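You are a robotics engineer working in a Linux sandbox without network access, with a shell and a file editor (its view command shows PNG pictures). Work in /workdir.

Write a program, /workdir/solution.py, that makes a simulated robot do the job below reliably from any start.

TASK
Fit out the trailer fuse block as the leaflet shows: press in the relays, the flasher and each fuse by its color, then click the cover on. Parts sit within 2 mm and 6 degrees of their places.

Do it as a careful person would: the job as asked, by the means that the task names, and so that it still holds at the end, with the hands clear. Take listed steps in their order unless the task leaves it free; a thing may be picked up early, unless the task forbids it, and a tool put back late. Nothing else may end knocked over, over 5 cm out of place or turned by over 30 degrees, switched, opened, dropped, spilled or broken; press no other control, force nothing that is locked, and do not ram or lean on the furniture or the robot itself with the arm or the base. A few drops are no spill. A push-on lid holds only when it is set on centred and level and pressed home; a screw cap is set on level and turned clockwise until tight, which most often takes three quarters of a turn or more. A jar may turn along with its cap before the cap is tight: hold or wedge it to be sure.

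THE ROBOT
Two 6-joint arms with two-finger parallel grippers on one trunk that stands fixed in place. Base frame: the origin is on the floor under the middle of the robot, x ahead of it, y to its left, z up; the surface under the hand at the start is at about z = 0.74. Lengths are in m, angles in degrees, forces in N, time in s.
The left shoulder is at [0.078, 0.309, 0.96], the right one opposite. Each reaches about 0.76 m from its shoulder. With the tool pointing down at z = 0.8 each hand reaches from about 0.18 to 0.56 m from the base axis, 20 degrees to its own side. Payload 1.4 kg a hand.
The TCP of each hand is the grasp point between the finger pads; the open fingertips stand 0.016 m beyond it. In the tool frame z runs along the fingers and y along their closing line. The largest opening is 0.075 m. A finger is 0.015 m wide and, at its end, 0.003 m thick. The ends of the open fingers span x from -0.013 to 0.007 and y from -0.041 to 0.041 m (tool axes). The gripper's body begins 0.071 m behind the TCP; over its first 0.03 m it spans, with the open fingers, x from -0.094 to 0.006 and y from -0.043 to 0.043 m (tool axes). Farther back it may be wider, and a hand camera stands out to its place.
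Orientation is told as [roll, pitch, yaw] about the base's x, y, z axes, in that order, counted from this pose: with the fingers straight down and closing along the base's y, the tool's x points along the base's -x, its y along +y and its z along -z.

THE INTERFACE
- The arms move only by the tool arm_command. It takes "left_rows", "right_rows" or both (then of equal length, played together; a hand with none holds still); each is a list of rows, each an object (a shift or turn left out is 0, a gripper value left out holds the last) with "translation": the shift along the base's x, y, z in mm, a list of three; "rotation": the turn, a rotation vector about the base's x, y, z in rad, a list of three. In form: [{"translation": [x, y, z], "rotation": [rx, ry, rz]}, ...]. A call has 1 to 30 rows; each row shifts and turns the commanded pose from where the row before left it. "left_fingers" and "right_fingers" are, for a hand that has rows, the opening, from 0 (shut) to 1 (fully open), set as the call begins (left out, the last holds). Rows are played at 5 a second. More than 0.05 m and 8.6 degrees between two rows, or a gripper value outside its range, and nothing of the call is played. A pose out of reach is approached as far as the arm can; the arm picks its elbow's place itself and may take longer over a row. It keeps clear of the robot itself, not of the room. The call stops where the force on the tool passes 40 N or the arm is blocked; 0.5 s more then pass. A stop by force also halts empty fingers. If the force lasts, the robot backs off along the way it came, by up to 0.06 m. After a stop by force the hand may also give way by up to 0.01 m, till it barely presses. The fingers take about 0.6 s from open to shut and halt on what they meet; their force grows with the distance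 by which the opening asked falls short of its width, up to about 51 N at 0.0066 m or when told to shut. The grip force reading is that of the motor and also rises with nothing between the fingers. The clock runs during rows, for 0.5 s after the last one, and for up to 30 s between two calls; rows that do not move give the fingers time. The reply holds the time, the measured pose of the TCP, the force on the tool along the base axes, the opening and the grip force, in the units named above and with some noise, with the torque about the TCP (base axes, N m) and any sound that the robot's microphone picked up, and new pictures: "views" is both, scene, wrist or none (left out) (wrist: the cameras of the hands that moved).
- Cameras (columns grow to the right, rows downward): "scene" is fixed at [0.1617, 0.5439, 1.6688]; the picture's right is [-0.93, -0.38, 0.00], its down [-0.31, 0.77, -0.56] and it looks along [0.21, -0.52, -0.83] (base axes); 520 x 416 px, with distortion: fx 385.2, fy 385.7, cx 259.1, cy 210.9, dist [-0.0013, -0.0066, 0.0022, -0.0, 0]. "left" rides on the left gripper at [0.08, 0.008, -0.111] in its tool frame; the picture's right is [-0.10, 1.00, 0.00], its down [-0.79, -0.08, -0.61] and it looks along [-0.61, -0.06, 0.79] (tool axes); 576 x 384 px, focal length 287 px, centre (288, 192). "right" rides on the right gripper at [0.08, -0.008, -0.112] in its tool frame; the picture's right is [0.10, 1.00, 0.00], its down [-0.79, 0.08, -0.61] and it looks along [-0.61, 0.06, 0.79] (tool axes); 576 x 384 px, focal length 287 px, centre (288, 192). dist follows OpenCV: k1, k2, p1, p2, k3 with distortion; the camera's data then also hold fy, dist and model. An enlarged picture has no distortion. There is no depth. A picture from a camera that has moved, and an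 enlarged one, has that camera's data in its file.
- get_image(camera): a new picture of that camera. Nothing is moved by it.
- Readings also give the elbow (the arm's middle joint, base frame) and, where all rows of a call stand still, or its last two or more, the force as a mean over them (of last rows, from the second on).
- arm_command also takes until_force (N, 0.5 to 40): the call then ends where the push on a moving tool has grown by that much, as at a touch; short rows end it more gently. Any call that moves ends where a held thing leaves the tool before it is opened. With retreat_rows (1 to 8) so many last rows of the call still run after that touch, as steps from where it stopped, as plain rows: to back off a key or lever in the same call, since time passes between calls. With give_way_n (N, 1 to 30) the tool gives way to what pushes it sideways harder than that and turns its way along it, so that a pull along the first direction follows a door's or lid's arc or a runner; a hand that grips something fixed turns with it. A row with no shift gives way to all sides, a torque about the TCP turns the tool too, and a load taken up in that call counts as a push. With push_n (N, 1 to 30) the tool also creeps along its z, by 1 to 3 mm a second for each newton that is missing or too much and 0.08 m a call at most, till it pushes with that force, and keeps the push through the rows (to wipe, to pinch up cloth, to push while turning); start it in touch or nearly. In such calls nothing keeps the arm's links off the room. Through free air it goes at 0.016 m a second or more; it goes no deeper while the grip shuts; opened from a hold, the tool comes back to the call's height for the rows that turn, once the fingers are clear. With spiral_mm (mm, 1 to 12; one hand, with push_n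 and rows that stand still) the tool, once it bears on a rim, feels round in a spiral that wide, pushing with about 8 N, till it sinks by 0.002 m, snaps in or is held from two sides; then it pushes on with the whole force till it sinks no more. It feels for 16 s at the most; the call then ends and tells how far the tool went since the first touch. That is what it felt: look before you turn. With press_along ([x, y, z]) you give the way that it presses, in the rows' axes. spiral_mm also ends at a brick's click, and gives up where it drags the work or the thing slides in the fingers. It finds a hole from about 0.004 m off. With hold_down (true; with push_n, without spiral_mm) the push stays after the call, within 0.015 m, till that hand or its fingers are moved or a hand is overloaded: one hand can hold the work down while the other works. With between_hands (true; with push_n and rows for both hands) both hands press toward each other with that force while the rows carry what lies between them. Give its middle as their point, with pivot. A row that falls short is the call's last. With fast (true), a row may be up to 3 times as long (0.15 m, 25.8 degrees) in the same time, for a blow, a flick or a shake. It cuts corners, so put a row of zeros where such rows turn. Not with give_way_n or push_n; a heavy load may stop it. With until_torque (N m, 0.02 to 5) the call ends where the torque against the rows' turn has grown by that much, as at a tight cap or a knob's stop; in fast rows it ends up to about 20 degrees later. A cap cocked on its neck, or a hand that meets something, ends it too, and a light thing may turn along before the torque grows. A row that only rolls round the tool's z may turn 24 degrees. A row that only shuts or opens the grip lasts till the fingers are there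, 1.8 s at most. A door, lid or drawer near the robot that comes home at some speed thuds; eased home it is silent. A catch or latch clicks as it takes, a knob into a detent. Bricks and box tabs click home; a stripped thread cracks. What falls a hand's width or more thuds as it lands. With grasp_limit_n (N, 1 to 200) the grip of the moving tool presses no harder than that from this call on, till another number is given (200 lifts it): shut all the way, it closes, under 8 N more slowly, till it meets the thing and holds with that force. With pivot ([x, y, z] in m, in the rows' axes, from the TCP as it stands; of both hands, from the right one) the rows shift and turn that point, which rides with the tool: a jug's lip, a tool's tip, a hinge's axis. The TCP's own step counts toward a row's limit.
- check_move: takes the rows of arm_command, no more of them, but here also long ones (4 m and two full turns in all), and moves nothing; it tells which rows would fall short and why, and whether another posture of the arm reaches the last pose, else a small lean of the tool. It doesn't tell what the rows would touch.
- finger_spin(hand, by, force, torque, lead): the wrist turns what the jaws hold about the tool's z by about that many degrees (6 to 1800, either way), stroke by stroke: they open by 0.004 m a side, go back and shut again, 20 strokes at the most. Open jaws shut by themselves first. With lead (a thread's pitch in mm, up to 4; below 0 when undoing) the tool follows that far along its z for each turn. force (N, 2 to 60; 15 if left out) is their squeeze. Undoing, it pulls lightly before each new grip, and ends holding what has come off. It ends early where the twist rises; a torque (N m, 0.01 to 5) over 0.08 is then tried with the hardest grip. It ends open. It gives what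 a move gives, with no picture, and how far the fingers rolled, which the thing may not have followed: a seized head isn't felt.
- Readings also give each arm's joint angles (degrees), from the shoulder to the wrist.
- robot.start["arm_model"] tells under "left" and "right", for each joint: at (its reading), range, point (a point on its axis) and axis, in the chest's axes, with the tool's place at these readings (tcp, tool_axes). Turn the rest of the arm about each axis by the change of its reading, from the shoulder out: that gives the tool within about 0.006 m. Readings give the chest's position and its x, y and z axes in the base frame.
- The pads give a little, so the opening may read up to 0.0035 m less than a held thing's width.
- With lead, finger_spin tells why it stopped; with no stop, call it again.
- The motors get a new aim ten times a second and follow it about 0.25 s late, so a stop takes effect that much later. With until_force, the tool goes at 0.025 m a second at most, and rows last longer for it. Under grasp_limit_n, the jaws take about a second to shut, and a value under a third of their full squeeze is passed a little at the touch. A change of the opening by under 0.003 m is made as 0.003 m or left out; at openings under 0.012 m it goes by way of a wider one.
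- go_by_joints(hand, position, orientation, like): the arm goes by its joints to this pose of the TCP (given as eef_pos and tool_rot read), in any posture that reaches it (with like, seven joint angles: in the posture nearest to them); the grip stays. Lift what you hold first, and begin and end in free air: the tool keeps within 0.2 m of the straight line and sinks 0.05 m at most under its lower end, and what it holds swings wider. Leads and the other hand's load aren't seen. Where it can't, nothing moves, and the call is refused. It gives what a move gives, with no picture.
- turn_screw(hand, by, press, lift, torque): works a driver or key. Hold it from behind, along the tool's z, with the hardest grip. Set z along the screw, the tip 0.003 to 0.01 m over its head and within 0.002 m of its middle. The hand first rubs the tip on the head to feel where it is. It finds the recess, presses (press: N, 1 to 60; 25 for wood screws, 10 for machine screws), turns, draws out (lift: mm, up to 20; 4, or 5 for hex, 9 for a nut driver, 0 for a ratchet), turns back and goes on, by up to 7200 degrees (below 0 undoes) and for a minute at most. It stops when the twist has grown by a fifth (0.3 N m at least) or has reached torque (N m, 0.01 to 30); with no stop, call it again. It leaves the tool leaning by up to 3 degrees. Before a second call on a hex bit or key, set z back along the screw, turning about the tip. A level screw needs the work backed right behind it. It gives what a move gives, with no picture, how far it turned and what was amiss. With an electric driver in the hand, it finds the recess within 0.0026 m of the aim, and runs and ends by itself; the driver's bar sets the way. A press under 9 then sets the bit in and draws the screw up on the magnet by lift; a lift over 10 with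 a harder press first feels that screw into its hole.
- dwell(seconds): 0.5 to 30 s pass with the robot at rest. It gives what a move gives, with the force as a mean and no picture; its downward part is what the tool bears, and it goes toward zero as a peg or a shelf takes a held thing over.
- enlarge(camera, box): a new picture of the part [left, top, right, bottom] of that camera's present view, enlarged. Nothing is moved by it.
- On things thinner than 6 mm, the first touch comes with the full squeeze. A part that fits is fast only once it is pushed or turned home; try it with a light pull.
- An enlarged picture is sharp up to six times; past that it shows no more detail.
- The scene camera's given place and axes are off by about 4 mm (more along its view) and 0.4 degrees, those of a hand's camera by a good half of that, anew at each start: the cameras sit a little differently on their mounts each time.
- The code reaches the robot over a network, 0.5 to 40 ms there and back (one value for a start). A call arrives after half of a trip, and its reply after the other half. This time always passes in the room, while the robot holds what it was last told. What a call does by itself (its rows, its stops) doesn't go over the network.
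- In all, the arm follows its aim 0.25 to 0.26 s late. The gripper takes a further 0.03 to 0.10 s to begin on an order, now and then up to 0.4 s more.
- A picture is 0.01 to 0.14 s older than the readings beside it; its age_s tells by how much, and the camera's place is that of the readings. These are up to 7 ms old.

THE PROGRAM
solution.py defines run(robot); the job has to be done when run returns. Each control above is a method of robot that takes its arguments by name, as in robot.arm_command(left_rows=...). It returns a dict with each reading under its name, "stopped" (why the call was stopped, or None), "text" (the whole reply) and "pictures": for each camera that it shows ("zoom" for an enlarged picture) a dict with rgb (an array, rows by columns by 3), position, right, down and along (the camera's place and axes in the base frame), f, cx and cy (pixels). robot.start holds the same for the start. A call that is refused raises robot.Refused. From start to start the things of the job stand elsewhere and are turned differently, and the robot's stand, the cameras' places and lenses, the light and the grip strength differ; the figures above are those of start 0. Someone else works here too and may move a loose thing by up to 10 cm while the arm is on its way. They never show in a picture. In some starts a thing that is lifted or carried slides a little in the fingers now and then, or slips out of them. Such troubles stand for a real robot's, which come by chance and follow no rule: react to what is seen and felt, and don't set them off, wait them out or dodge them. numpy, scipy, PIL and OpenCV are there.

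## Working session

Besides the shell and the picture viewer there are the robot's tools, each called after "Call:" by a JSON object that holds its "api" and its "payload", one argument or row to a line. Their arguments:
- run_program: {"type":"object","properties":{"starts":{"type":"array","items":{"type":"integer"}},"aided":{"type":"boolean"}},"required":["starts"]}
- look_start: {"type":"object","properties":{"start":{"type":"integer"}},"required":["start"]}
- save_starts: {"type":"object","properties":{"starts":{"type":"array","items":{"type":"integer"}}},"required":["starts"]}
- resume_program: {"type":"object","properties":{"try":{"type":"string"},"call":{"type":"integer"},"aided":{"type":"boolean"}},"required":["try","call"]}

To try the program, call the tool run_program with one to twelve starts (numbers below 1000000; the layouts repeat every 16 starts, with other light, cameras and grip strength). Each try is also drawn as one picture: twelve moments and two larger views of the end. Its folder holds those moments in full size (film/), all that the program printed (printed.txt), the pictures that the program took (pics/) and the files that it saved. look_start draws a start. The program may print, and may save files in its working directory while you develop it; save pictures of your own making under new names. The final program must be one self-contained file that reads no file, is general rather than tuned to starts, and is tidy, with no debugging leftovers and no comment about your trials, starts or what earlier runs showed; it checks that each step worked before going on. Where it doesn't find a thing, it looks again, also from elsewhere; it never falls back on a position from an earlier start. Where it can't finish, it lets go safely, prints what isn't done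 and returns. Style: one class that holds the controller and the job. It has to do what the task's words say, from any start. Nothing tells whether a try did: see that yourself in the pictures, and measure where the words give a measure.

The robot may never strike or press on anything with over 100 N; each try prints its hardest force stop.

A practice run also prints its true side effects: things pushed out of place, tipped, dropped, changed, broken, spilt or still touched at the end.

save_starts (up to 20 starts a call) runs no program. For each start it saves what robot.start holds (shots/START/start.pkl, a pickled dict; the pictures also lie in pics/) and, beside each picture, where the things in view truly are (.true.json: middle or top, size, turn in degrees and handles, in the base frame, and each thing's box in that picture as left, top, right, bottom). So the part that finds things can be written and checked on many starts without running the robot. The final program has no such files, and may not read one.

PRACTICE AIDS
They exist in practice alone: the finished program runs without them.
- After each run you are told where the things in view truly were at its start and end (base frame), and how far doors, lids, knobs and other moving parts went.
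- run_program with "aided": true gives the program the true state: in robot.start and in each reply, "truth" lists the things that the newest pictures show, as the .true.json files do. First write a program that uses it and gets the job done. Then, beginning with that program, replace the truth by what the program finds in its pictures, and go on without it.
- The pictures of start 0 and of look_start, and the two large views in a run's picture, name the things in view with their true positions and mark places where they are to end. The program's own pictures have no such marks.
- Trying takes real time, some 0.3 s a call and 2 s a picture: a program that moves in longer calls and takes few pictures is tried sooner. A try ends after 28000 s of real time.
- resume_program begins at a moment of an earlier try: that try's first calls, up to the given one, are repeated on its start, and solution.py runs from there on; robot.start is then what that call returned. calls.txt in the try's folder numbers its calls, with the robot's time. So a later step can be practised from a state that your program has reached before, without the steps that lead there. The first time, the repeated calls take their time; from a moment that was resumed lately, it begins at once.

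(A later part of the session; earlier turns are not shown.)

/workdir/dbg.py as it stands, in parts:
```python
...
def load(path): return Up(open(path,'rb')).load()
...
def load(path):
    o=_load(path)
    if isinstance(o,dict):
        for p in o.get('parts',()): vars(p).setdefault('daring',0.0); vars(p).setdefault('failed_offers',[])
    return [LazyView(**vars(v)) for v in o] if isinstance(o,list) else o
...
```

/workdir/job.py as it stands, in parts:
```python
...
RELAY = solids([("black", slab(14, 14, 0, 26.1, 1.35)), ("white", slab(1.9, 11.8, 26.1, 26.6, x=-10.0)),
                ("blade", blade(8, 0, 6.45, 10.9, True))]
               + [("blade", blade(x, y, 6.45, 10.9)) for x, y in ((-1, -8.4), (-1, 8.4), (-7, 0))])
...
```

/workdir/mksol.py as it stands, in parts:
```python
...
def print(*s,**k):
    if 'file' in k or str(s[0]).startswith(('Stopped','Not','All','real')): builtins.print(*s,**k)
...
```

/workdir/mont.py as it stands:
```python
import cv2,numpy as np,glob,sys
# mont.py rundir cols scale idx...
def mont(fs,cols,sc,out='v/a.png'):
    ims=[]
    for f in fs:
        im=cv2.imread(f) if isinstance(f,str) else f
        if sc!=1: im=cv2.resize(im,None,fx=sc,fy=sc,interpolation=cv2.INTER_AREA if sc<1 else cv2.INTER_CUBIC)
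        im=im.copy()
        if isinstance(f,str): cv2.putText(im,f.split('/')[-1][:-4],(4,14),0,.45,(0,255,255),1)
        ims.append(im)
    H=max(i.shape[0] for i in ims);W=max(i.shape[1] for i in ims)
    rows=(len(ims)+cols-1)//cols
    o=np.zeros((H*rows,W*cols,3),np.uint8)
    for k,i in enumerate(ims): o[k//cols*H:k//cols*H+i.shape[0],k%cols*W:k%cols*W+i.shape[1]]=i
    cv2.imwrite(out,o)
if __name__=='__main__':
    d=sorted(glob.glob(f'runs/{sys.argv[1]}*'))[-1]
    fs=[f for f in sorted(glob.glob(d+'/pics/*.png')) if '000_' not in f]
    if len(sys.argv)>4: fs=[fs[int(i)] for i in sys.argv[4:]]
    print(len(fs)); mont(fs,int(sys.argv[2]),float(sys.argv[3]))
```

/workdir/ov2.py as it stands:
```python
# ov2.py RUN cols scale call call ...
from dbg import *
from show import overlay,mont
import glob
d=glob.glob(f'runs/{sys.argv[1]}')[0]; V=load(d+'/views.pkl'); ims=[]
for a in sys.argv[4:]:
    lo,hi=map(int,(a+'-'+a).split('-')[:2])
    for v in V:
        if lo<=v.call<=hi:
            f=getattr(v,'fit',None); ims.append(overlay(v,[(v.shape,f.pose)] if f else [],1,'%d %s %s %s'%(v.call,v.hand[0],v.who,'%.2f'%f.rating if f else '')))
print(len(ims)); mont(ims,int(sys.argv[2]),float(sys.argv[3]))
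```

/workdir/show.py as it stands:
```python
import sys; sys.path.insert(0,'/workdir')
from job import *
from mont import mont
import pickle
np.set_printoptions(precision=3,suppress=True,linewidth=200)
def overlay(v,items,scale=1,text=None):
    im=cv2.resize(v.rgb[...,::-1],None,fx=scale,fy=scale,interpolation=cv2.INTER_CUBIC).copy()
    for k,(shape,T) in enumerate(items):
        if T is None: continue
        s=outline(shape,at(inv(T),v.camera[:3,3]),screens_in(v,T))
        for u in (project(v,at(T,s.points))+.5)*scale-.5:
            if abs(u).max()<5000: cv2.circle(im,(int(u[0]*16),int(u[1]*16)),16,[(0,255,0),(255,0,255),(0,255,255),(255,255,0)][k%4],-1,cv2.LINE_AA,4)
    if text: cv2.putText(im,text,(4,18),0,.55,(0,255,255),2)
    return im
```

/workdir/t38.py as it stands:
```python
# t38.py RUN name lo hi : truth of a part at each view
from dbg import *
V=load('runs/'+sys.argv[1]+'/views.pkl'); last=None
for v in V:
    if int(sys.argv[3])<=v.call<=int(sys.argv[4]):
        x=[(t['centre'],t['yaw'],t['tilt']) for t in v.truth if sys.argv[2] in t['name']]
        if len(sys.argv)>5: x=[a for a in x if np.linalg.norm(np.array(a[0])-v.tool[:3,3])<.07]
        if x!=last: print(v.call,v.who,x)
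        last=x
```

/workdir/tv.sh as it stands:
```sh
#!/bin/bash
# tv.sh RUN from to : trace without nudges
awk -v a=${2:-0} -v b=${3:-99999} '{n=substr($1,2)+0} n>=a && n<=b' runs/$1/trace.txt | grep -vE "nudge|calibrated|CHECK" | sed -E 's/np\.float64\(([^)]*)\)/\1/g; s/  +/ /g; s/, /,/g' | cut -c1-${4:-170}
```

Call:
{"api": "run_program", "payload": {
  "starts": [123,125,126,127],
  "aided": true
}}

```text
start 123: the program ran to its end; ended at 1014 s after 859 calls; force stops 0; side effects: none; picture: runs/038_start123/film.png
truly, at the start (base frame, m): maxi fuse middle [0.395, -0.09, 0.744], turned -147.0 degrees; maxi fuse middle [0.3, 0.21, 0.744], turned 70.0 degrees; maxi fuse middle [0.286, -0.143, 0.744], turned 128.0 degrees; maxi fuse middle [0.29, 0.039, 0.744], turned -27.0 degrees; maxi fuse middle [0.298, 0.125, 0.744], turned 163.0 degrees; maxi fuse middle [0.29, -0.048, 0.744], turned -108.0 degrees; cube relay middle [0.409, 0.053, 0.754], turned 6.0 degrees; cube relay middle [0.485, 0.085, 0.765], turned -90.0 degrees; flasher can middle [0.558, 0.185, 0.755], turned -148.0 degrees; fuse cover middle [0.459, -0.48, 0.776], turned 129.0 degrees
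truly, at the end (base frame, m): maxi fuse middle [0.477, -0.095, 0.781], turned 90.0 degrees; maxi fuse middle [0.477, -0.129, 0.781], turned 90.0 degrees; maxi fuse middle [0.477, -0.163, 0.781], turned 90.0 degrees; maxi fuse middle [0.477, -0.197, 0.781], turned 90.0 degrees; maxi fuse middle [0.477, -0.231, 0.781], turned 90.0 degrees; maxi fuse middle [0.477, -0.265, 0.781], turned 90.0 degrees; cube relay middle [0.525, -0.115, 0.784], turned -90.0 degrees; cube relay middle [0.525, -0.245, 0.784], turned -90.0 degrees; flasher can middle [0.525, -0.18, 0.786], turned 92.0 degrees; fuse cover middle [0.5, -0.18, 0.8], turned 90.0 degrees
All parts are pressed in and the cover is on.
real 1222 s

start 125: the program ran to its end; ended at 1103 s after 1021 calls; force stops 0; side effects: none; picture: runs/038_start125/film.png
truly, at the start (base frame, m): maxi fuse middle [0.328, -0.05, 0.744], turned 21.0 degrees; maxi fuse middle [0.487, 0.287, 0.744], turned 1.0 degrees; maxi fuse middle [0.54, 0.037, 0.744], turned 55.0 degrees; maxi fuse middle [0.3, 0.082, 0.744], turned 66.0 degrees; maxi fuse middle [0.309, 0.236, 0.744], turned -81.0 degrees; maxi fuse middle [0.365, 0.053, 0.763], turned -90.0 degrees; cube relay middle [0.422, 0.147, 0.754], turned 1.0 degrees; cube relay middle [0.574, 0.15, 0.754], turned -129.0 degrees; flasher can middle [0.347, -0.146, 0.755], turned 143.0 degrees; fuse cover middle [0.434, -0.417, 0.776], turned 171.0 degrees
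truly, at the end (base frame, m): maxi fuse middle [0.477, -0.045, 0.781], turned 90.0 degrees; maxi fuse middle [0.477, -0.079, 0.781], turned 90.0 degrees; maxi fuse middle [0.477, -0.113, 0.781], turned 90.0 degrees; maxi fuse middle [0.477, -0.147, 0.781], turned 90.0 degrees; maxi fuse middle [0.477, -0.181, 0.781], turned 90.0 degrees; maxi fuse middle [0.477, -0.215, 0.781], turned -90.0 degrees; cube relay middle [0.525, -0.195, 0.784], turned -90.0 degrees; cube relay middle [0.525, -0.065, 0.784], turned -89.0 degrees; flasher can middle [0.525, -0.13, 0.786], turned 88.0 degrees; fuse cover middle [0.5, -0.13, 0.8], turned -90.0 degrees
All parts are pressed in and the cover is on.
real 1349 s

start 126: the program ran to its end; ended at 905 s after 775 calls; force stops 0; side effects: none; picture: runs/038_start126/film.png
truly, at the start (base frame, m): maxi fuse middle [0.265, -0.009, 0.763], turned -90.0 degrees; maxi fuse middle [0.226, -0.164, 0.744], turned 97.0 degrees; maxi fuse middle [0.424, 0.169, 0.744], turned 18.0 degrees; maxi fuse middle [0.331, 0.065, 0.744], turned -126.0 degrees; maxi fuse middle [0.265, -0.047, 0.763], turned -90.0 degrees; cube relay middle [0.362, 0.212, 0.754], turned -179.0 degrees; cube relay middle [0.493, 0.043, 0.754], turned -48.0 degrees; flasher can middle [0.275, -0.318, 0.755], turned 141.0 degrees; fuse cover middle [0.31, -0.485, 0.776], turned 77.0 degrees; fuse leaflet middle [0.647, 0.0, 0.873], turned -92.0 degrees; motor leaflet middle [0.616, -0.45, 0.873], turned 90.0 degrees
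truly, at the end (base frame, m): maxi fuse middle [0.377, -0.145, 0.781], turned -90.0 degrees; maxi fuse middle [0.377, -0.179, 0.781], turned 90.0 degrees; maxi fuse middle [0.377, -0.213, 0.781], turned 90.0 degrees; maxi fuse middle [0.377, -0.247, 0.781], turned 90.0 degrees; maxi fuse middle [0.377, -0.281, 0.781], turned 90.0 degrees; maxi fuse middle [0.377, -0.315, 0.781], turned 90.0 degrees; cube relay middle [0.425, -0.295, 0.784], turned -90.0 degrees; cube relay middle [0.425, -0.165, 0.784], turned -90.0 degrees; flasher can middle [0.425, -0.23, 0.786], turned 90.0 degrees; fuse cover middle [0.4, -0.23, 0.8], turned 90.0 degrees; motor leaflet middle [0.616, -0.45, 0.873], turned 90.0 degrees
All parts are pressed in and the cover is on.
real 1063 s

start 127: the program ran to its end; ended at 1180 s after 1092 calls; force stops 1, the hardest at 40 N; side effects: none; picture: runs/038_start127/film.png
truly, at the start (base frame, m): maxi fuse middle [0.387, -0.044, 0.744], turned 60.0 degrees; maxi fuse middle [0.412, 0.079, 0.744], turned -82.0 degrees; maxi fuse middle [0.406, -0.218, 0.744], turned -45.0 degrees; maxi fuse middle [0.516, -0.024, 0.744], turned 94.0 degrees; maxi fuse middle [0.506, 0.133, 0.744], turned 178.0 degrees; maxi fuse middle [0.512, -0.133, 0.744], turned 62.0 degrees; cube relay middle [0.555, 0.157, 0.754], turned 95.0 degrees; cube relay middle [0.585, 0.035, 0.765], turned -90.0 degrees; flasher can middle [0.475, -0.208, 0.755], turned -124.0 degrees; fuse cover middle [0.544, -0.516, 0.776], turned 154.0 degrees
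truly, at the end (base frame, m): maxi fuse middle [0.577, -0.145, 0.781], turned 90.0 degrees; maxi fuse middle [0.577, -0.179, 0.781], turned 90.0 degrees; maxi fuse middle [0.577, -0.213, 0.781], turned 90.0 degrees; maxi fuse middle [0.577, -0.247, 0.781], turned 90.0 degrees; maxi fuse middle [0.577, -0.281, 0.781], turned 90.0 degrees; maxi fuse middle [0.577, -0.315, 0.781], turned 90.0 degrees; cube relay middle [0.625, -0.165, 0.784], turned -90.0 degrees; cube relay middle [0.624, -0.295, 0.785], turned -90.0 degrees; flasher can middle [0.625, -0.23, 0.786], turned 89.0 degrees; fuse cover middle [0.6, -0.23, 0.8], turned -90.0 degrees
All parts are pressed in and the cover is on.
real 1375 s
```

```bash
cd /workdir && rm -rf runs/038*/pics; python3 sm.py 038 | grep -v "^   cal" | grep -v "s: P[0-9]*[lr] g[lr][0-9] \(M[0-9] gr[0-9] \)\?E \*snap$"
```

```text
038_start123
   benc #99 93s: I I I I I I I I I i i I
   left #241 217s: P12l [#119 the grasp missed] P18l P4l P11l P4l [#127 the pictures don't agr] P4l P13l P11l P4l [#135 the pictures don't agr] P4l P14l P12l [#145 the grasp missed] P13l gl1 Minf S5 P5l P5l gl1 M2 gr1 E *snap
   yell #576 98s: P6l gl1 M1 gr1 e(0,-0,-2) e(-1,0,-1) E *snap
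   blue #730 105s: P9r gr0 S4 P4l gl1 M1 gr1 E *snap
   oran #812 79s: P3l gl1 M1 [#763 the right hand couldn'] M1 gr1 E *snap
038_start125
   benc #120 127s: I I I I I I I i I i i i i i i i i i I
   righ #334 194s: i i i i i i i i i i I P4l gl1 M1 gr1 E *snap
   flas #421 95s: P3l P4l gl1 M1 gr3 E *snap
   red #599 153s: P7l gl1 M2 gr1 E E <#517 stop stopped in row 4 (right hand):> <#519 stop stopped in row 4 (right hand):> <#521 stop stopped in row 7 (right hand):> E <#550 stop stopped in row 4 (right hand):> <#553 stop stopped in row 4 (right hand):> e(8,3,-1) E *snap
   gree #694 95s: P3l [#606 the grasp missed] P4l i [#611 it isn't where it was ] I P5l gl1 M1 gr1 E *snap
   blue #893 76s: P4l gl2 M1 gr1 e(-2,-0,0) E *snap
   oran #976 70s: P3l gl1 M1 gr1 e(2,3,1) E *snap
038_start126
   benc #90 87s: I I I I I I I i I I
   gree #441 110s: P12l gl1 Minf S3 P3l gl1 M1 gr1 E *snap
   yell #497 45s: P3r gr0 e(-4,5,3) E *snap
   purp #580 110s: I P3r gr0 E *snap
   cove #773 45s: P0r gr0 e(-2,-1,-1) E *snap
038_start127
   benc #96 98s: I I I I I I I I I I
   righ #235 50s: P2r gr1 E <#217 stop stopped in row 2 (right hand):> <#219 stop stopped in row 4 (right hand):> <#221 stop stopped in row 5 (right hand):> <#223 stop stopped in row 5 (right hand):> *snap <#225 stop stopped in row 6 (right hand):> <#227 stop stopped in row 6 (right hand):>
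   flas #347 127s: P9r gr1 S4 P4l P4l gl1 M1 gr1 E *snap
   red #464 123s: P12r gr0 S7 P6l gl1 M1 gr1 e(-1,-0,-2) <#436 stop stopped in row 5 (right hand):> <#438 stop stopped in row 6 (right hand):> E *snap
   gree #558 93s: P6l gl1 M2 gr2 [#502 the right hand couldn'] M3 gr1 E *snap
   yell #655 86s: P4l gl1 M2 gr1 e(6,2,1) e(6,0,0) E *snap
   purp #778 123s: P15r [#668 the grasp missed] P16r gr1 S6 P6l [#710 the grasp missed] P7l gl1 M1 gr1 E *snap
   oran #1014 196s: P7l [#860 the grasp missed] P9l I [#866 it isn't where it was ] P9l <#870 stop stopped in row 2 (left hand): > [#873 the grasp missed] P13l i [#878 it isn't where it was ] I P13l P13l gl1 Minf S4 P3l gl1 M1 [#948 the right hand couldn'] M2 gr1 e(3,1,0) E *snap
   cove #1090 65s: P10r gr2 S2 P1r gr1 E *snap
```

```bash
cd /workdir && ./tv.sh 038_start123 99 150 170 | grep -v "nudge\|marks\|travel\|approach"; python3 ov2.py 038_start123 4 0.55 99-150
```

```text
#99 t161.3 identify flasher left [0.555 0.178 0.758] (0.7,[561.4,177.1,753.7,44.3,-102.7,-103.6])
#99 t161.3 plan left relay 12.1 left 41 [ 0. 90. 6. 7. 0.] 0.033
#101 t168.5 sight left relay left (0.38,[1.9,-0.8,0.9,0.0,0.0,-0.0])
#101 t168.5 fresh (0.37,[1.8,-0.8,0.9,-0.0,0.3,0.1])
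#103 t172.2 sight left relay left (0.48,[1.5,-0.0,-1.0,0.0,-0.1,0.2])
#106 t173.8 sight left relay left (0.36,[-0.3,-0.5,-0.1,0.0,-0.0,0.0])
#119 t184.3 SETBACK left relay the grasp missed
#119 t184.3 plan left relay 18.1 left 43 [ 0. 90. 6. 7. 8.] 0.033
#121 t189.8 sight left relay left (0.49,[4.2,0.6,2.7,-0.4,0.3,1.0])
#121 t189.8 fresh (0.56,[4.5,0.7,28.8,-125.6,-127.9,0.8])
#121 t189.8 plan left relay 4.0 left 191 [270. -90. -6. 7. 0.] 0.042
#123 t195.3 sight left relay left (0.34,[-1.1,1.5,-1.2,-2.7,-2.5,-89.2])
#123 t195.3 fresh (0.48,[-1.2,2.8,25.0,2.0,-179.7,8.8])
#123 t195.3 plan left relay 11.0 left 103 [ 90. 115. 6. 7. 0.] 0.033
#125 t203.4 sight left relay left (0.17,[-1.7,-0.6,3.5,1.7,3.5,1.1])
#125 t203.4 fresh (0.36,[0.2,2.2,33.2,124.7,-122.0,-1.7])
#125 t203.4 plan left relay 4.5 left 26 [ 0. -80. -6. 7. 0.] 0.042
#127 t210.1 sight left relay left (0.6,[-3.9,0.5,8.4,4.0,-3.6,89.7])
#127 t210.1 fresh (0.57,[-3.7,0.5,8.5,3.9,-3.5,90.0])
#127 t210.1 SETBACK left relay the pictures don't agree on how it lies
#127 t210.1 plan left relay 4.3 left 191 [270. -90. -6. 7. 0.] 0.042
#129 t215.9 sight left relay left (0.36,[-0.3,2.9,-0.1,-2.8,-2.6,-89.4])
#129 t215.9 fresh (0.52,[-0.3,4.0,26.2,124.9,125.7,-4.2])
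#129 t215.9 plan left relay 13.1 left 41 [ 0. 90. 6. 7. 0.] 0.037
#131 t223.1 sight left relay left (0.35,[2.2,-0.9,0.9,-0.1,0.1,-0.2])
#131 t223.1 fresh (0.44,[3.4,-0.8,1.4,7.1,-7.4,-90.0])
#131 t223.1 plan left relay 11.7 left 103 [ 90. 115. 6. 7. 0.] 0.033
#133 t230.7 sight left relay left (0.22,[-1.4,-0.4,3.6,1.4,3.4,1.3])
#133 t230.7 fresh (0.43,[2.3,2.0,32.7,120.9,-123.2,-6.7])
#133 t230.7 plan left relay 4.8 left 26 [ 0. -80. -6. 7. 0.] 0.042
#135 t236.3 sight left relay left (0.53,[-3.8,1.6,7.7,6.1,-5.6,90.8])
#135 t236.3 fresh (0.53,[-3.6,1.6,7.9,6.1,-5.5,91.0])
#135 t236.3 SETBACK left relay the pictures don't agree on how it lies
#135 t236.3 plan left relay 4.7 left 191 [270. -90. -6. 7. 0.] 0.042
#137 t242.3 sight left relay left (0.36,[0.2,3.2,0.3,-2.4,-3.2,-89.4])
#137 t242.3 fresh (0.55,[0.1,4.4,26.7,124.6,124.9,-3.9])
#137 t242.3 plan left relay 14.0 left 41 [ 0. 90. 6. 7. 0.] 0.037
#139 t249.2 sight left relay left (0.34,[2.5,-1.0,1.5,-0.2,-0.1,0.2])
#139 t249.2 fresh (0.43,[3.1,-0.9,1.6,6.1,-6.3,-90.0])
#139 t249.2 plan left relay 12.1 left 103 [ 90. 115. 6. 7. 0.] 0.033
#141 t256.6 sight left relay left (0.43,[-1.4,2.2,0.2,-2.0,0.1,0.1])
#141 t256.6 fresh (0.33,[0.2,2.0,33.2,124.6,-122.0,-2.4])
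#143 t259.7 sight left relay left (0.23,[0.6,-2.0,1.4,0.9,0.2,0.2])
#145 t261.9 SETBACK left relay the grasp missed
#145 t261.9 plan left relay 13.0 left 97 [90. 90. 6. 7. 0.] 0.037
#147 t266.2 sight left relay left (0.4,[0.7,3.7,-1.6,0.9,-0.0,0.2])
#147 t266.2 fresh (0.48,[0.9,4.8,-1.0,8.0,0.2,-1.1])
#149 t269.6 sight left relay left (0.35,[0.3,-0.8,1.6,-0.0,0.4,0.5])
18
```

View /workdir/v/a.png

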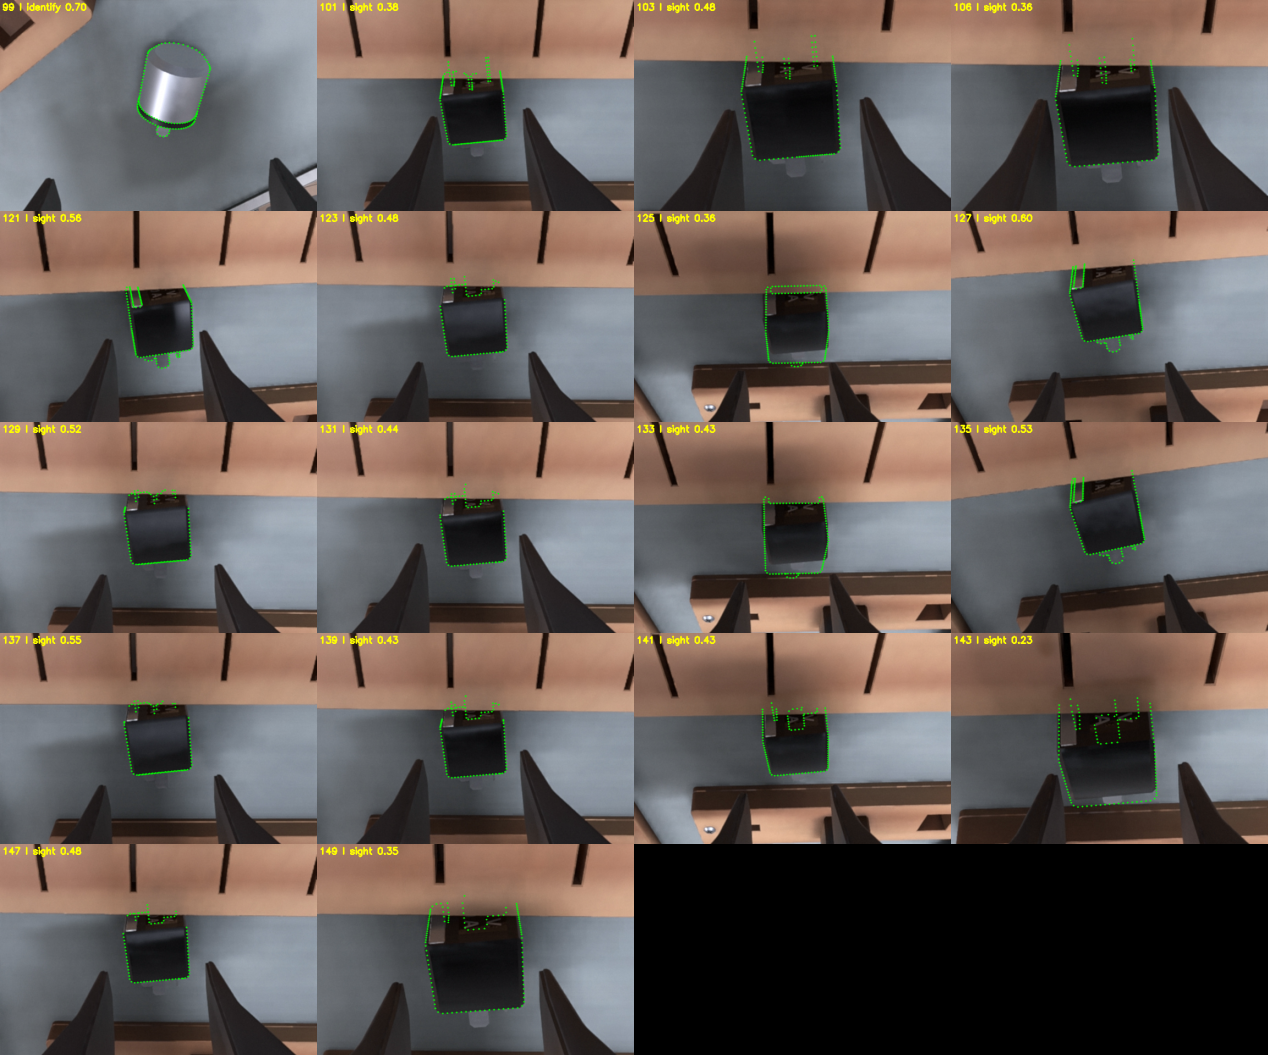

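```bash
cd /workdir && grep "identify.*relay" runs/038_start125/trace.txt | sed 's/np.float64//g' | cut -c1-170; python3 t38.py 038_start125 relay 42 130 | cut -c1-200 | head -8; python3 - <<'EOF'
from dbg import *
from show import overlay,mont
V=load('runs/038_start125/views.pkl'); ims=[]
for v in V:
    if v.who=='identify' and v.shape is RELAY or (v.who=='survey' and 185<v.call<260 and any(abs(t['centre'][0]-.574)<.01 and 'relay' in t['name'] for t in v.truth)):
        f=getattr(v,'fit',None)
        if any(abs(t['centre'][0]-.574)<.01 and 'relay' in t['name'] for t in v.truth): ims.append(overlay(v,[(v.shape,f.pose)] if f else [],1,'%d %s %s %s'%(v.call,v.hand[0],v.who,'%.2f'%f.rating if f else '')))
ims=[overlay(v,[],1,'%d'%v.call) for v in V if v.who=='survey' and v.call<70 and any(abs(t['centre'][0]-.574)<.01 and 'relay' in t['name'] for t in v.truth)]+ims
print(len(ims)); mont(ims[:12],3,.7)
EOF
```

```text
#87 t137.8 identify left relay left [0.433 0.182 0.758] ((0.05), [424.6, 171.0, 754.3, -0.5, 90.7, -0.0])
#90 t141.8 identify left relay left [0.565 0.177 0.758] ((0.66), [567.9, 148.3, 755.5, -86.4, 29.8, -29.7])
#93 t146.0 identify right relay left [0.431 0.178 0.758] ((0.07), [425.7, 154.8, 754.4, 0.4, 91.1, 5.8])
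#96 t150.3 identify right relay right [ 0.252 -0.39   0.758] ((0.05), [218.8, -386.9, 753.5, -0.5, 92.6, 0.6])
#99 t154.2 identify right relay left [0.477 0.2   0.758] ((-0.2), [470.6, 207.2, 784.0, -65.9, 162.2, 4.0])
#102 t159.5 identify right relay left [ 0.467 -0.006  0.758] ((0.01), [454.4, -33.7, 787.7, -2.4, -9.8, -89.2])
#105 t166.7 identify right relay left [ 0.448 -0.072  0.758] None
#108 t172.2 identify right relay right [ 0.464 -0.428  0.758] ((0.18), [443.6, -437.3, 751.1, 0.8, 0.6, -98.0])
#111 t177.5 identify right relay left [ 0.333 -0.007  0.758] ((0.0), [335.1, -36.0, 754.9, 60.0, 84.5, 78.9])
#114 t183.7 identify right relay left [ 0.349 -0.131  0.758] ((-0.0), [334.6, -145.5, 750.8, -1.7, -0.6, 122.0])
#217 t308.8 identify right relay left [0.437 0.168 0.758] ((0.21), [412.3, 145.6, 745.2, -8.0, 1.8, 3.0])
#220 t312.9 identify right relay left [0.443 0.296 0.758] None
#223 t317.2 identify right relay left [0.328 0.117 0.758] ((0.02), [308.5, 97.1, 755.0, 68.6, 71.5, 63.8])
#226 t321.5 identify right relay left [0.51  0.223 0.758] ((0.09), [494.4, 219.1, 758.7, 0.9, 6.4, 0.5])
#229 t327.8 identify right relay right [ 0.443 -0.038  0.758] ((0.15), [452.1, -52.5, 781.2, -3.1, -1.8, 0.1])
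#233 t336.6 identify right relay left [0.448 0.07  0.758] ((-0.15), [451.9, 62.9, 758.4, 0.6, -0.3, 49.4])
#236 t343.6 identify right relay right [ 0.449 -0.148  0.758] ((0.11), [433.7, -130.7, 788.6, 91.7, -5.8, 5.3])
#240 t354.0 identify right relay right [0.515 0.019 0.758] ((0.16), [515.9, 13.4, 750.4, -1.0, -2.8, -126.1])
#243 t360.0 identify right relay right [ 0.464 -0.428  0.758] ((0.16), [467.3, -409.5, 751.2, -0.4, -0.9, 81.5])
#246 t364.1 identify right relay right [ 0.53  -0.233  0.758] ((-0.01), [538.2, -254.0, 750.8, 8.4, 7.4, -88.2])
#269 t397.8 identify right relay left [0.429 0.16  0.758] ((0.79), [424.7, 149.6, 753.8, -68.1, -70.8, 71.2])
42 learn_arm [([0.422, 0.147, 0.754], 1.0, 90), ([0.574, 0.15, 0.754], -129.0, 90)]
21
```

View /workdir/v/a.png

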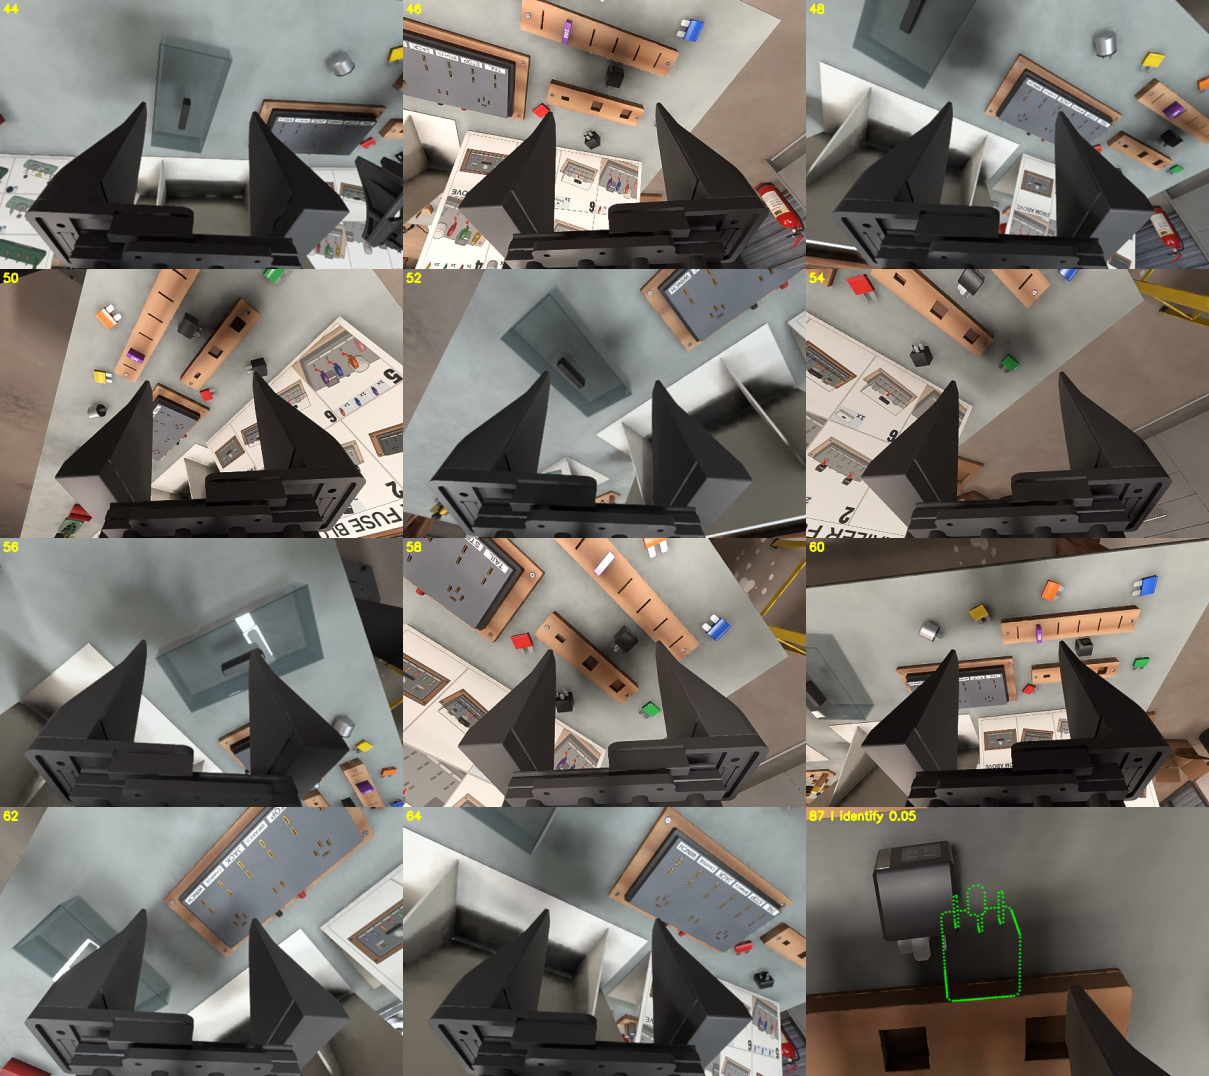

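```bash
cd /workdir; ls; wc -l src/*.py; df -h /workdir | tail -1
```

```text
__pycache__
build.sh
cal.pkl
dbg.py
dev.py
ed.py
err.py
final.py
final_034.py
final_solution.py
job.py
kin.py
mksol.py
mock.py
mont.py
moved.py
ov.py
ov2.py
pics
runs
shots
show.py
sm.py
sol_full.py
solution.py
src
src_018
src_023
src_031
start0
t1.py
t10.py
t11.py
t12.py
t13.py
t14.py
t15.py
t16.py
t17.py
t18.py
t19.py
t2.py
t20.py
t21.py
t22.py
t23.py
t24.py
t25.py
t26.py
t27.py
t28.py
t29.py
t3.py
t30.py
t31.py
t32.py
t33.py
t34.py
t35.py
t36.py
t37.py
t38.py
t39.py
t4.py
t40.py
t41.py
t42.py
t43.py
t44.py
t45.py
t46.py
t47.py
t48.py
t49.py
t5.py
t50.py
t51.py
t52.py
t6.py
t7.py
t8.py
t9.py
tr.py
tv.sh
v
vis.py
   218 src/a_geometry.py
   132 src/b_block.py
   102 src/c_room.py
    94 src/d_parts.py
   113 src/e_fit.py
   274 src/f_bench.py
    99 src/g_grasp.py
   327 src/m_core.py
    65 src/n_cal.py
   129 src/o_search.py
   158 src/p_plan.py
   347 src/q_act.py
    72 src/r_run.py
  2130 total
/dev/vda        252G  6.0G   76G   8% /
```

```bash
cd /workdir; cat src/o_search.py
```

```text
    # ------------------------------------------------------------ finding the parts

    def survey(self, near=None, skew=0):
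        """Looks over the bench from above, or over the part of it near a point. Gives the views and their charts."""
        cells = at(self.block, np.mgrid[-0.24:0.13:0.02, -0.46:0.47:0.02, -BLOCK_HEIGHT:0:1].reshape(3, -1).T)
        cells = cells[(cells[:, 0] > 0.17) & (near is None or np.linalg.norm((cells - near)[:, :2], axis=1) < 0.14)]
        poses = np.array([tool_pose((x, y, z), yaw + skew, lean) for x, y, z, yaw, lean in itertools.product(
            np.arange(0.25, 0.56, 0.05), np.arange(-0.6, 0.41, 0.1), (0.93, 0.99), range(-50, 51, 25), (-25, -10, 5))])
        options, shown = [], []
        for hand, arm in self.arms.items():
            ok = (joint_room(self.solve(hand, poses)) > 6) & (poses[:, 1, 3] * SIDE[hand] < 0.15)
            ok[ok] = clearance(hand, poses[ok], hand_balls(WIDEST), self.fixtures()) > 0.03
            for T in poses[ok]:
                view = SimpleNamespace(camera=T @ arm.mount, f=FOCAL, centre=PICTURE / 2)
                options.append((hand, T))
                shown.append((well_placed(project(view, cells)) & past_stand(view.camera[:3, 3], cells))
                             * np.clip((unit(view.camera[:3, 3] - cells)[:, 2] - 0.65) / 0.2, 0, 1))
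        shown, covered, views = np.array(shown), np.zeros(len(cells)), []
        for _ in range(14):
            gain = np.maximum(shown - covered, 0).sum(1)
            if gain.max() < 0.012 * len(cells) + 3:
                break
            here = {hand: self.tool(hand)[:3, 3] for hand in HANDS}
            best = (gain / [1 + 2 * np.linalg.norm(T[:3, 3] - here[hand]) for hand, T in options]).argmax()
            hand, T = options[best]
            if self.travel(hand, T, WIDEST):
                views.append(self.look(hand))
                covered = np.maximum(covered, shown[best])
            shown[best] = 0
        charts = [chart_view(view, self.block) for view in views]
        for hand, arm in self.arms.items():
            whites = [seen.white for view, seen in zip(views, charts) if view.hand == hand]
            arm.white = np.median(whites, axis=0) if whites else arm.white
        return views, charts

    def learn_bench(self):
        """Finds the racks, the leaflet and the parts."""
        views, charts = self.survey()
        self.racks = find_racks(merged(charts, [np.where(seen.wood, 1, -0.5 * seen.bare) for seen in charts]), self.block)
        votes = sum(leaflet_votes(view, self.block) for view in views)
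        self.leaflet = self.block @ LEAFLET_FEET[votes.argmax()] if votes.max() > 25 else None
        self.trace("bench", [mm(inv(self.block) @ r.pose) for r in self.racks], votes.max(), mm(LEAFLET_FEET[votes.argmax()]))
        self.follow_leads(self.parts, charts, 8)

    def search(self, part):
        """Looks for a part near where it was last seen, then all over the bench from other places."""
        for near, skew in ((part.last_seen, 0), (None, 12), (None, -12)):
            charts = self.survey(near, skew)[1]
            self.follow_leads([part], charts, 4 if near is not None else 10)
            if part.pose is not None:
                return
        raise LookupError(f"the {part.name} is nowhere to be seen")

    def follow_leads(self, parts, charts, most):
        """Looks closely at the likeliest places of each missing part, until it is found."""
        for part in sorted(parts, key=lambda one: [one.shape is s for s in (FLASHER, RELAY, FUSE)]):
            for k, lead in enumerate(self.leads(part, charts)[:most] if charts else ()):
                if self.examine(part, lead, k):
                    break

    def viewpoint(self, target, distance, variety=0):
        """The hand and its pose that look down on the target most steeply, the present pose if that will do."""
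        choices = np.array(list(itertools.product(distance + np.arange(4) * 0.05, range(-90, 91, 15), range(-25, 36, 12))))
        best = (np.inf, None, None)
        for hand, arm in self.arms.items():
            now = self.tool(hand)
            poses = np.array([self.view_pose(hand, target, *choice, row=95) for choice in choices] + [now])
            way = (poses @ arm.mount)[:, :3, 3] - target
            cost = (5 * abs(0.92 - unit(way)[:, 2]) + 5 * abs(np.linalg.norm(way, axis=1) - distance)
                    + np.r_[0.45 + abs(choices[:, 1] - 40 * np.sin(2 * variety)) / 200, variety % 3 == 2]
                    + np.linalg.norm(poses[:, :3, 3] - now[:3, 3], axis=1))
            view = SimpleNamespace(camera=now @ arm.mount, f=FOCAL, centre=PICTURE / 2)
            ok = (joint_room(self.solve(hand, poses)) > 5) & (arm.load is None) & past_stand(target + way, target - 0.03)
            ok[-1] &= well_placed(project(view, target + np.array([[-1, -1, 0], [-1, 1, 0], [1, -1, 0], [1, 1, 0]])
                                          * (distance - 0.1) / 3)).all()
            ok[ok] = clearance(hand, poses[ok], hand_balls(WIDEST), [TABLE] + self.obstacles()) > 0.02
            if ok.any() and cost[ok].min() < best[0]:
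                best = cost[ok].min(), hand, poses[ok][cost[ok].argmin()]
        return best[1:]

    def look_for(self, hand, part, point, reach, block=None):
        """A picture that frames a part near a point, and knows what else may hide it."""
        block = self.block if block is None else block
        size = np.linalg.norm(part.shape.corners - part.shape.middle, axis=1).max()
        distance = np.linalg.norm((self.tool(hand) @ self.arms[hand].mount)[:3, 3] - point)
        view = self.look(hand, point, min(6, 0.6 * distance / (size + reach)))
        if part.shape is not COVER:
            view.tops = self.racks + [block_box(block)]
            view.screens += [(block @ one.seat if one.seated else one.pose, body_of(one.shape))
                             for one in self.parts if one is not part and one.pose is not None and one.shape is not COVER]
        return view

    def tops(self):
        return self.racks + [block_box(self.block)]

    def identify(self, hand, part, point, reach):
        """Notes the part's pose if the hand's camera shows it resting near the point."""
        view = self.look_for(hand, part, point, reach)
        fit = recognise(view, part, point, reach)
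        view.fit = fit  # trace
        self.trace("identify", part.name, hand, point.round(3), fit and (round(fit.rating, 2), mm(fit.pose)))
        if not fit or fit.rating < CONVINCING or self.claimed(part, at(fit.pose, part.shape.middle)):
            return False
        part.pose, part.last_seen = settled(part.shape, fit.pose, self.tops()), fit.pose[:3, 3]
        return True

    def claimed(self, part, point):
        """Whether another part is known to be at this point."""
        return any(np.linalg.norm((point - at(one.pose, one.shape.middle))[:2]) < (0.012 if one.shape is FUSE else 0.024)
                   for one in self.parts if one is not part and one.pose is not None and one.shape is not COVER)

    def leads(self, part, charts):
        """The likeliest places of the part on the charts."""
        boxes = [one for one in self.obstacles(but=part)
                 if part.shape is FLASHER or not any(one is rack for rack in self.racks)]
        taken = np.any([box_distance(one, at(self.block, CHART)) < 0.012 for one in boxes], axis=0)
        return [point for point in at(self.block, spots(part, charts, taken)) if not self.claimed(part, point)]

    def examine(self, part, point, variety=0):
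        """Looks from close by whether the part is near a point."""
        hand, T = self.viewpoint(point, 0.36 if part.shape is COVER else 0.22, variety)
        if hand is None or not (np.allclose(T, self.tool(hand)) or self.travel(hand, T, WIDEST)):
            return False
        if part.shape is COVER:
            return self.identify(hand, part, point, 0.07)
        near = [lead for lead in self.leads(part, [chart_view(self.look(hand), self.block)])
                if np.linalg.norm((lead - point)[:2]) < 0.045]
        return self.identify(hand, part, near[0] if near else point, 0.022)
```

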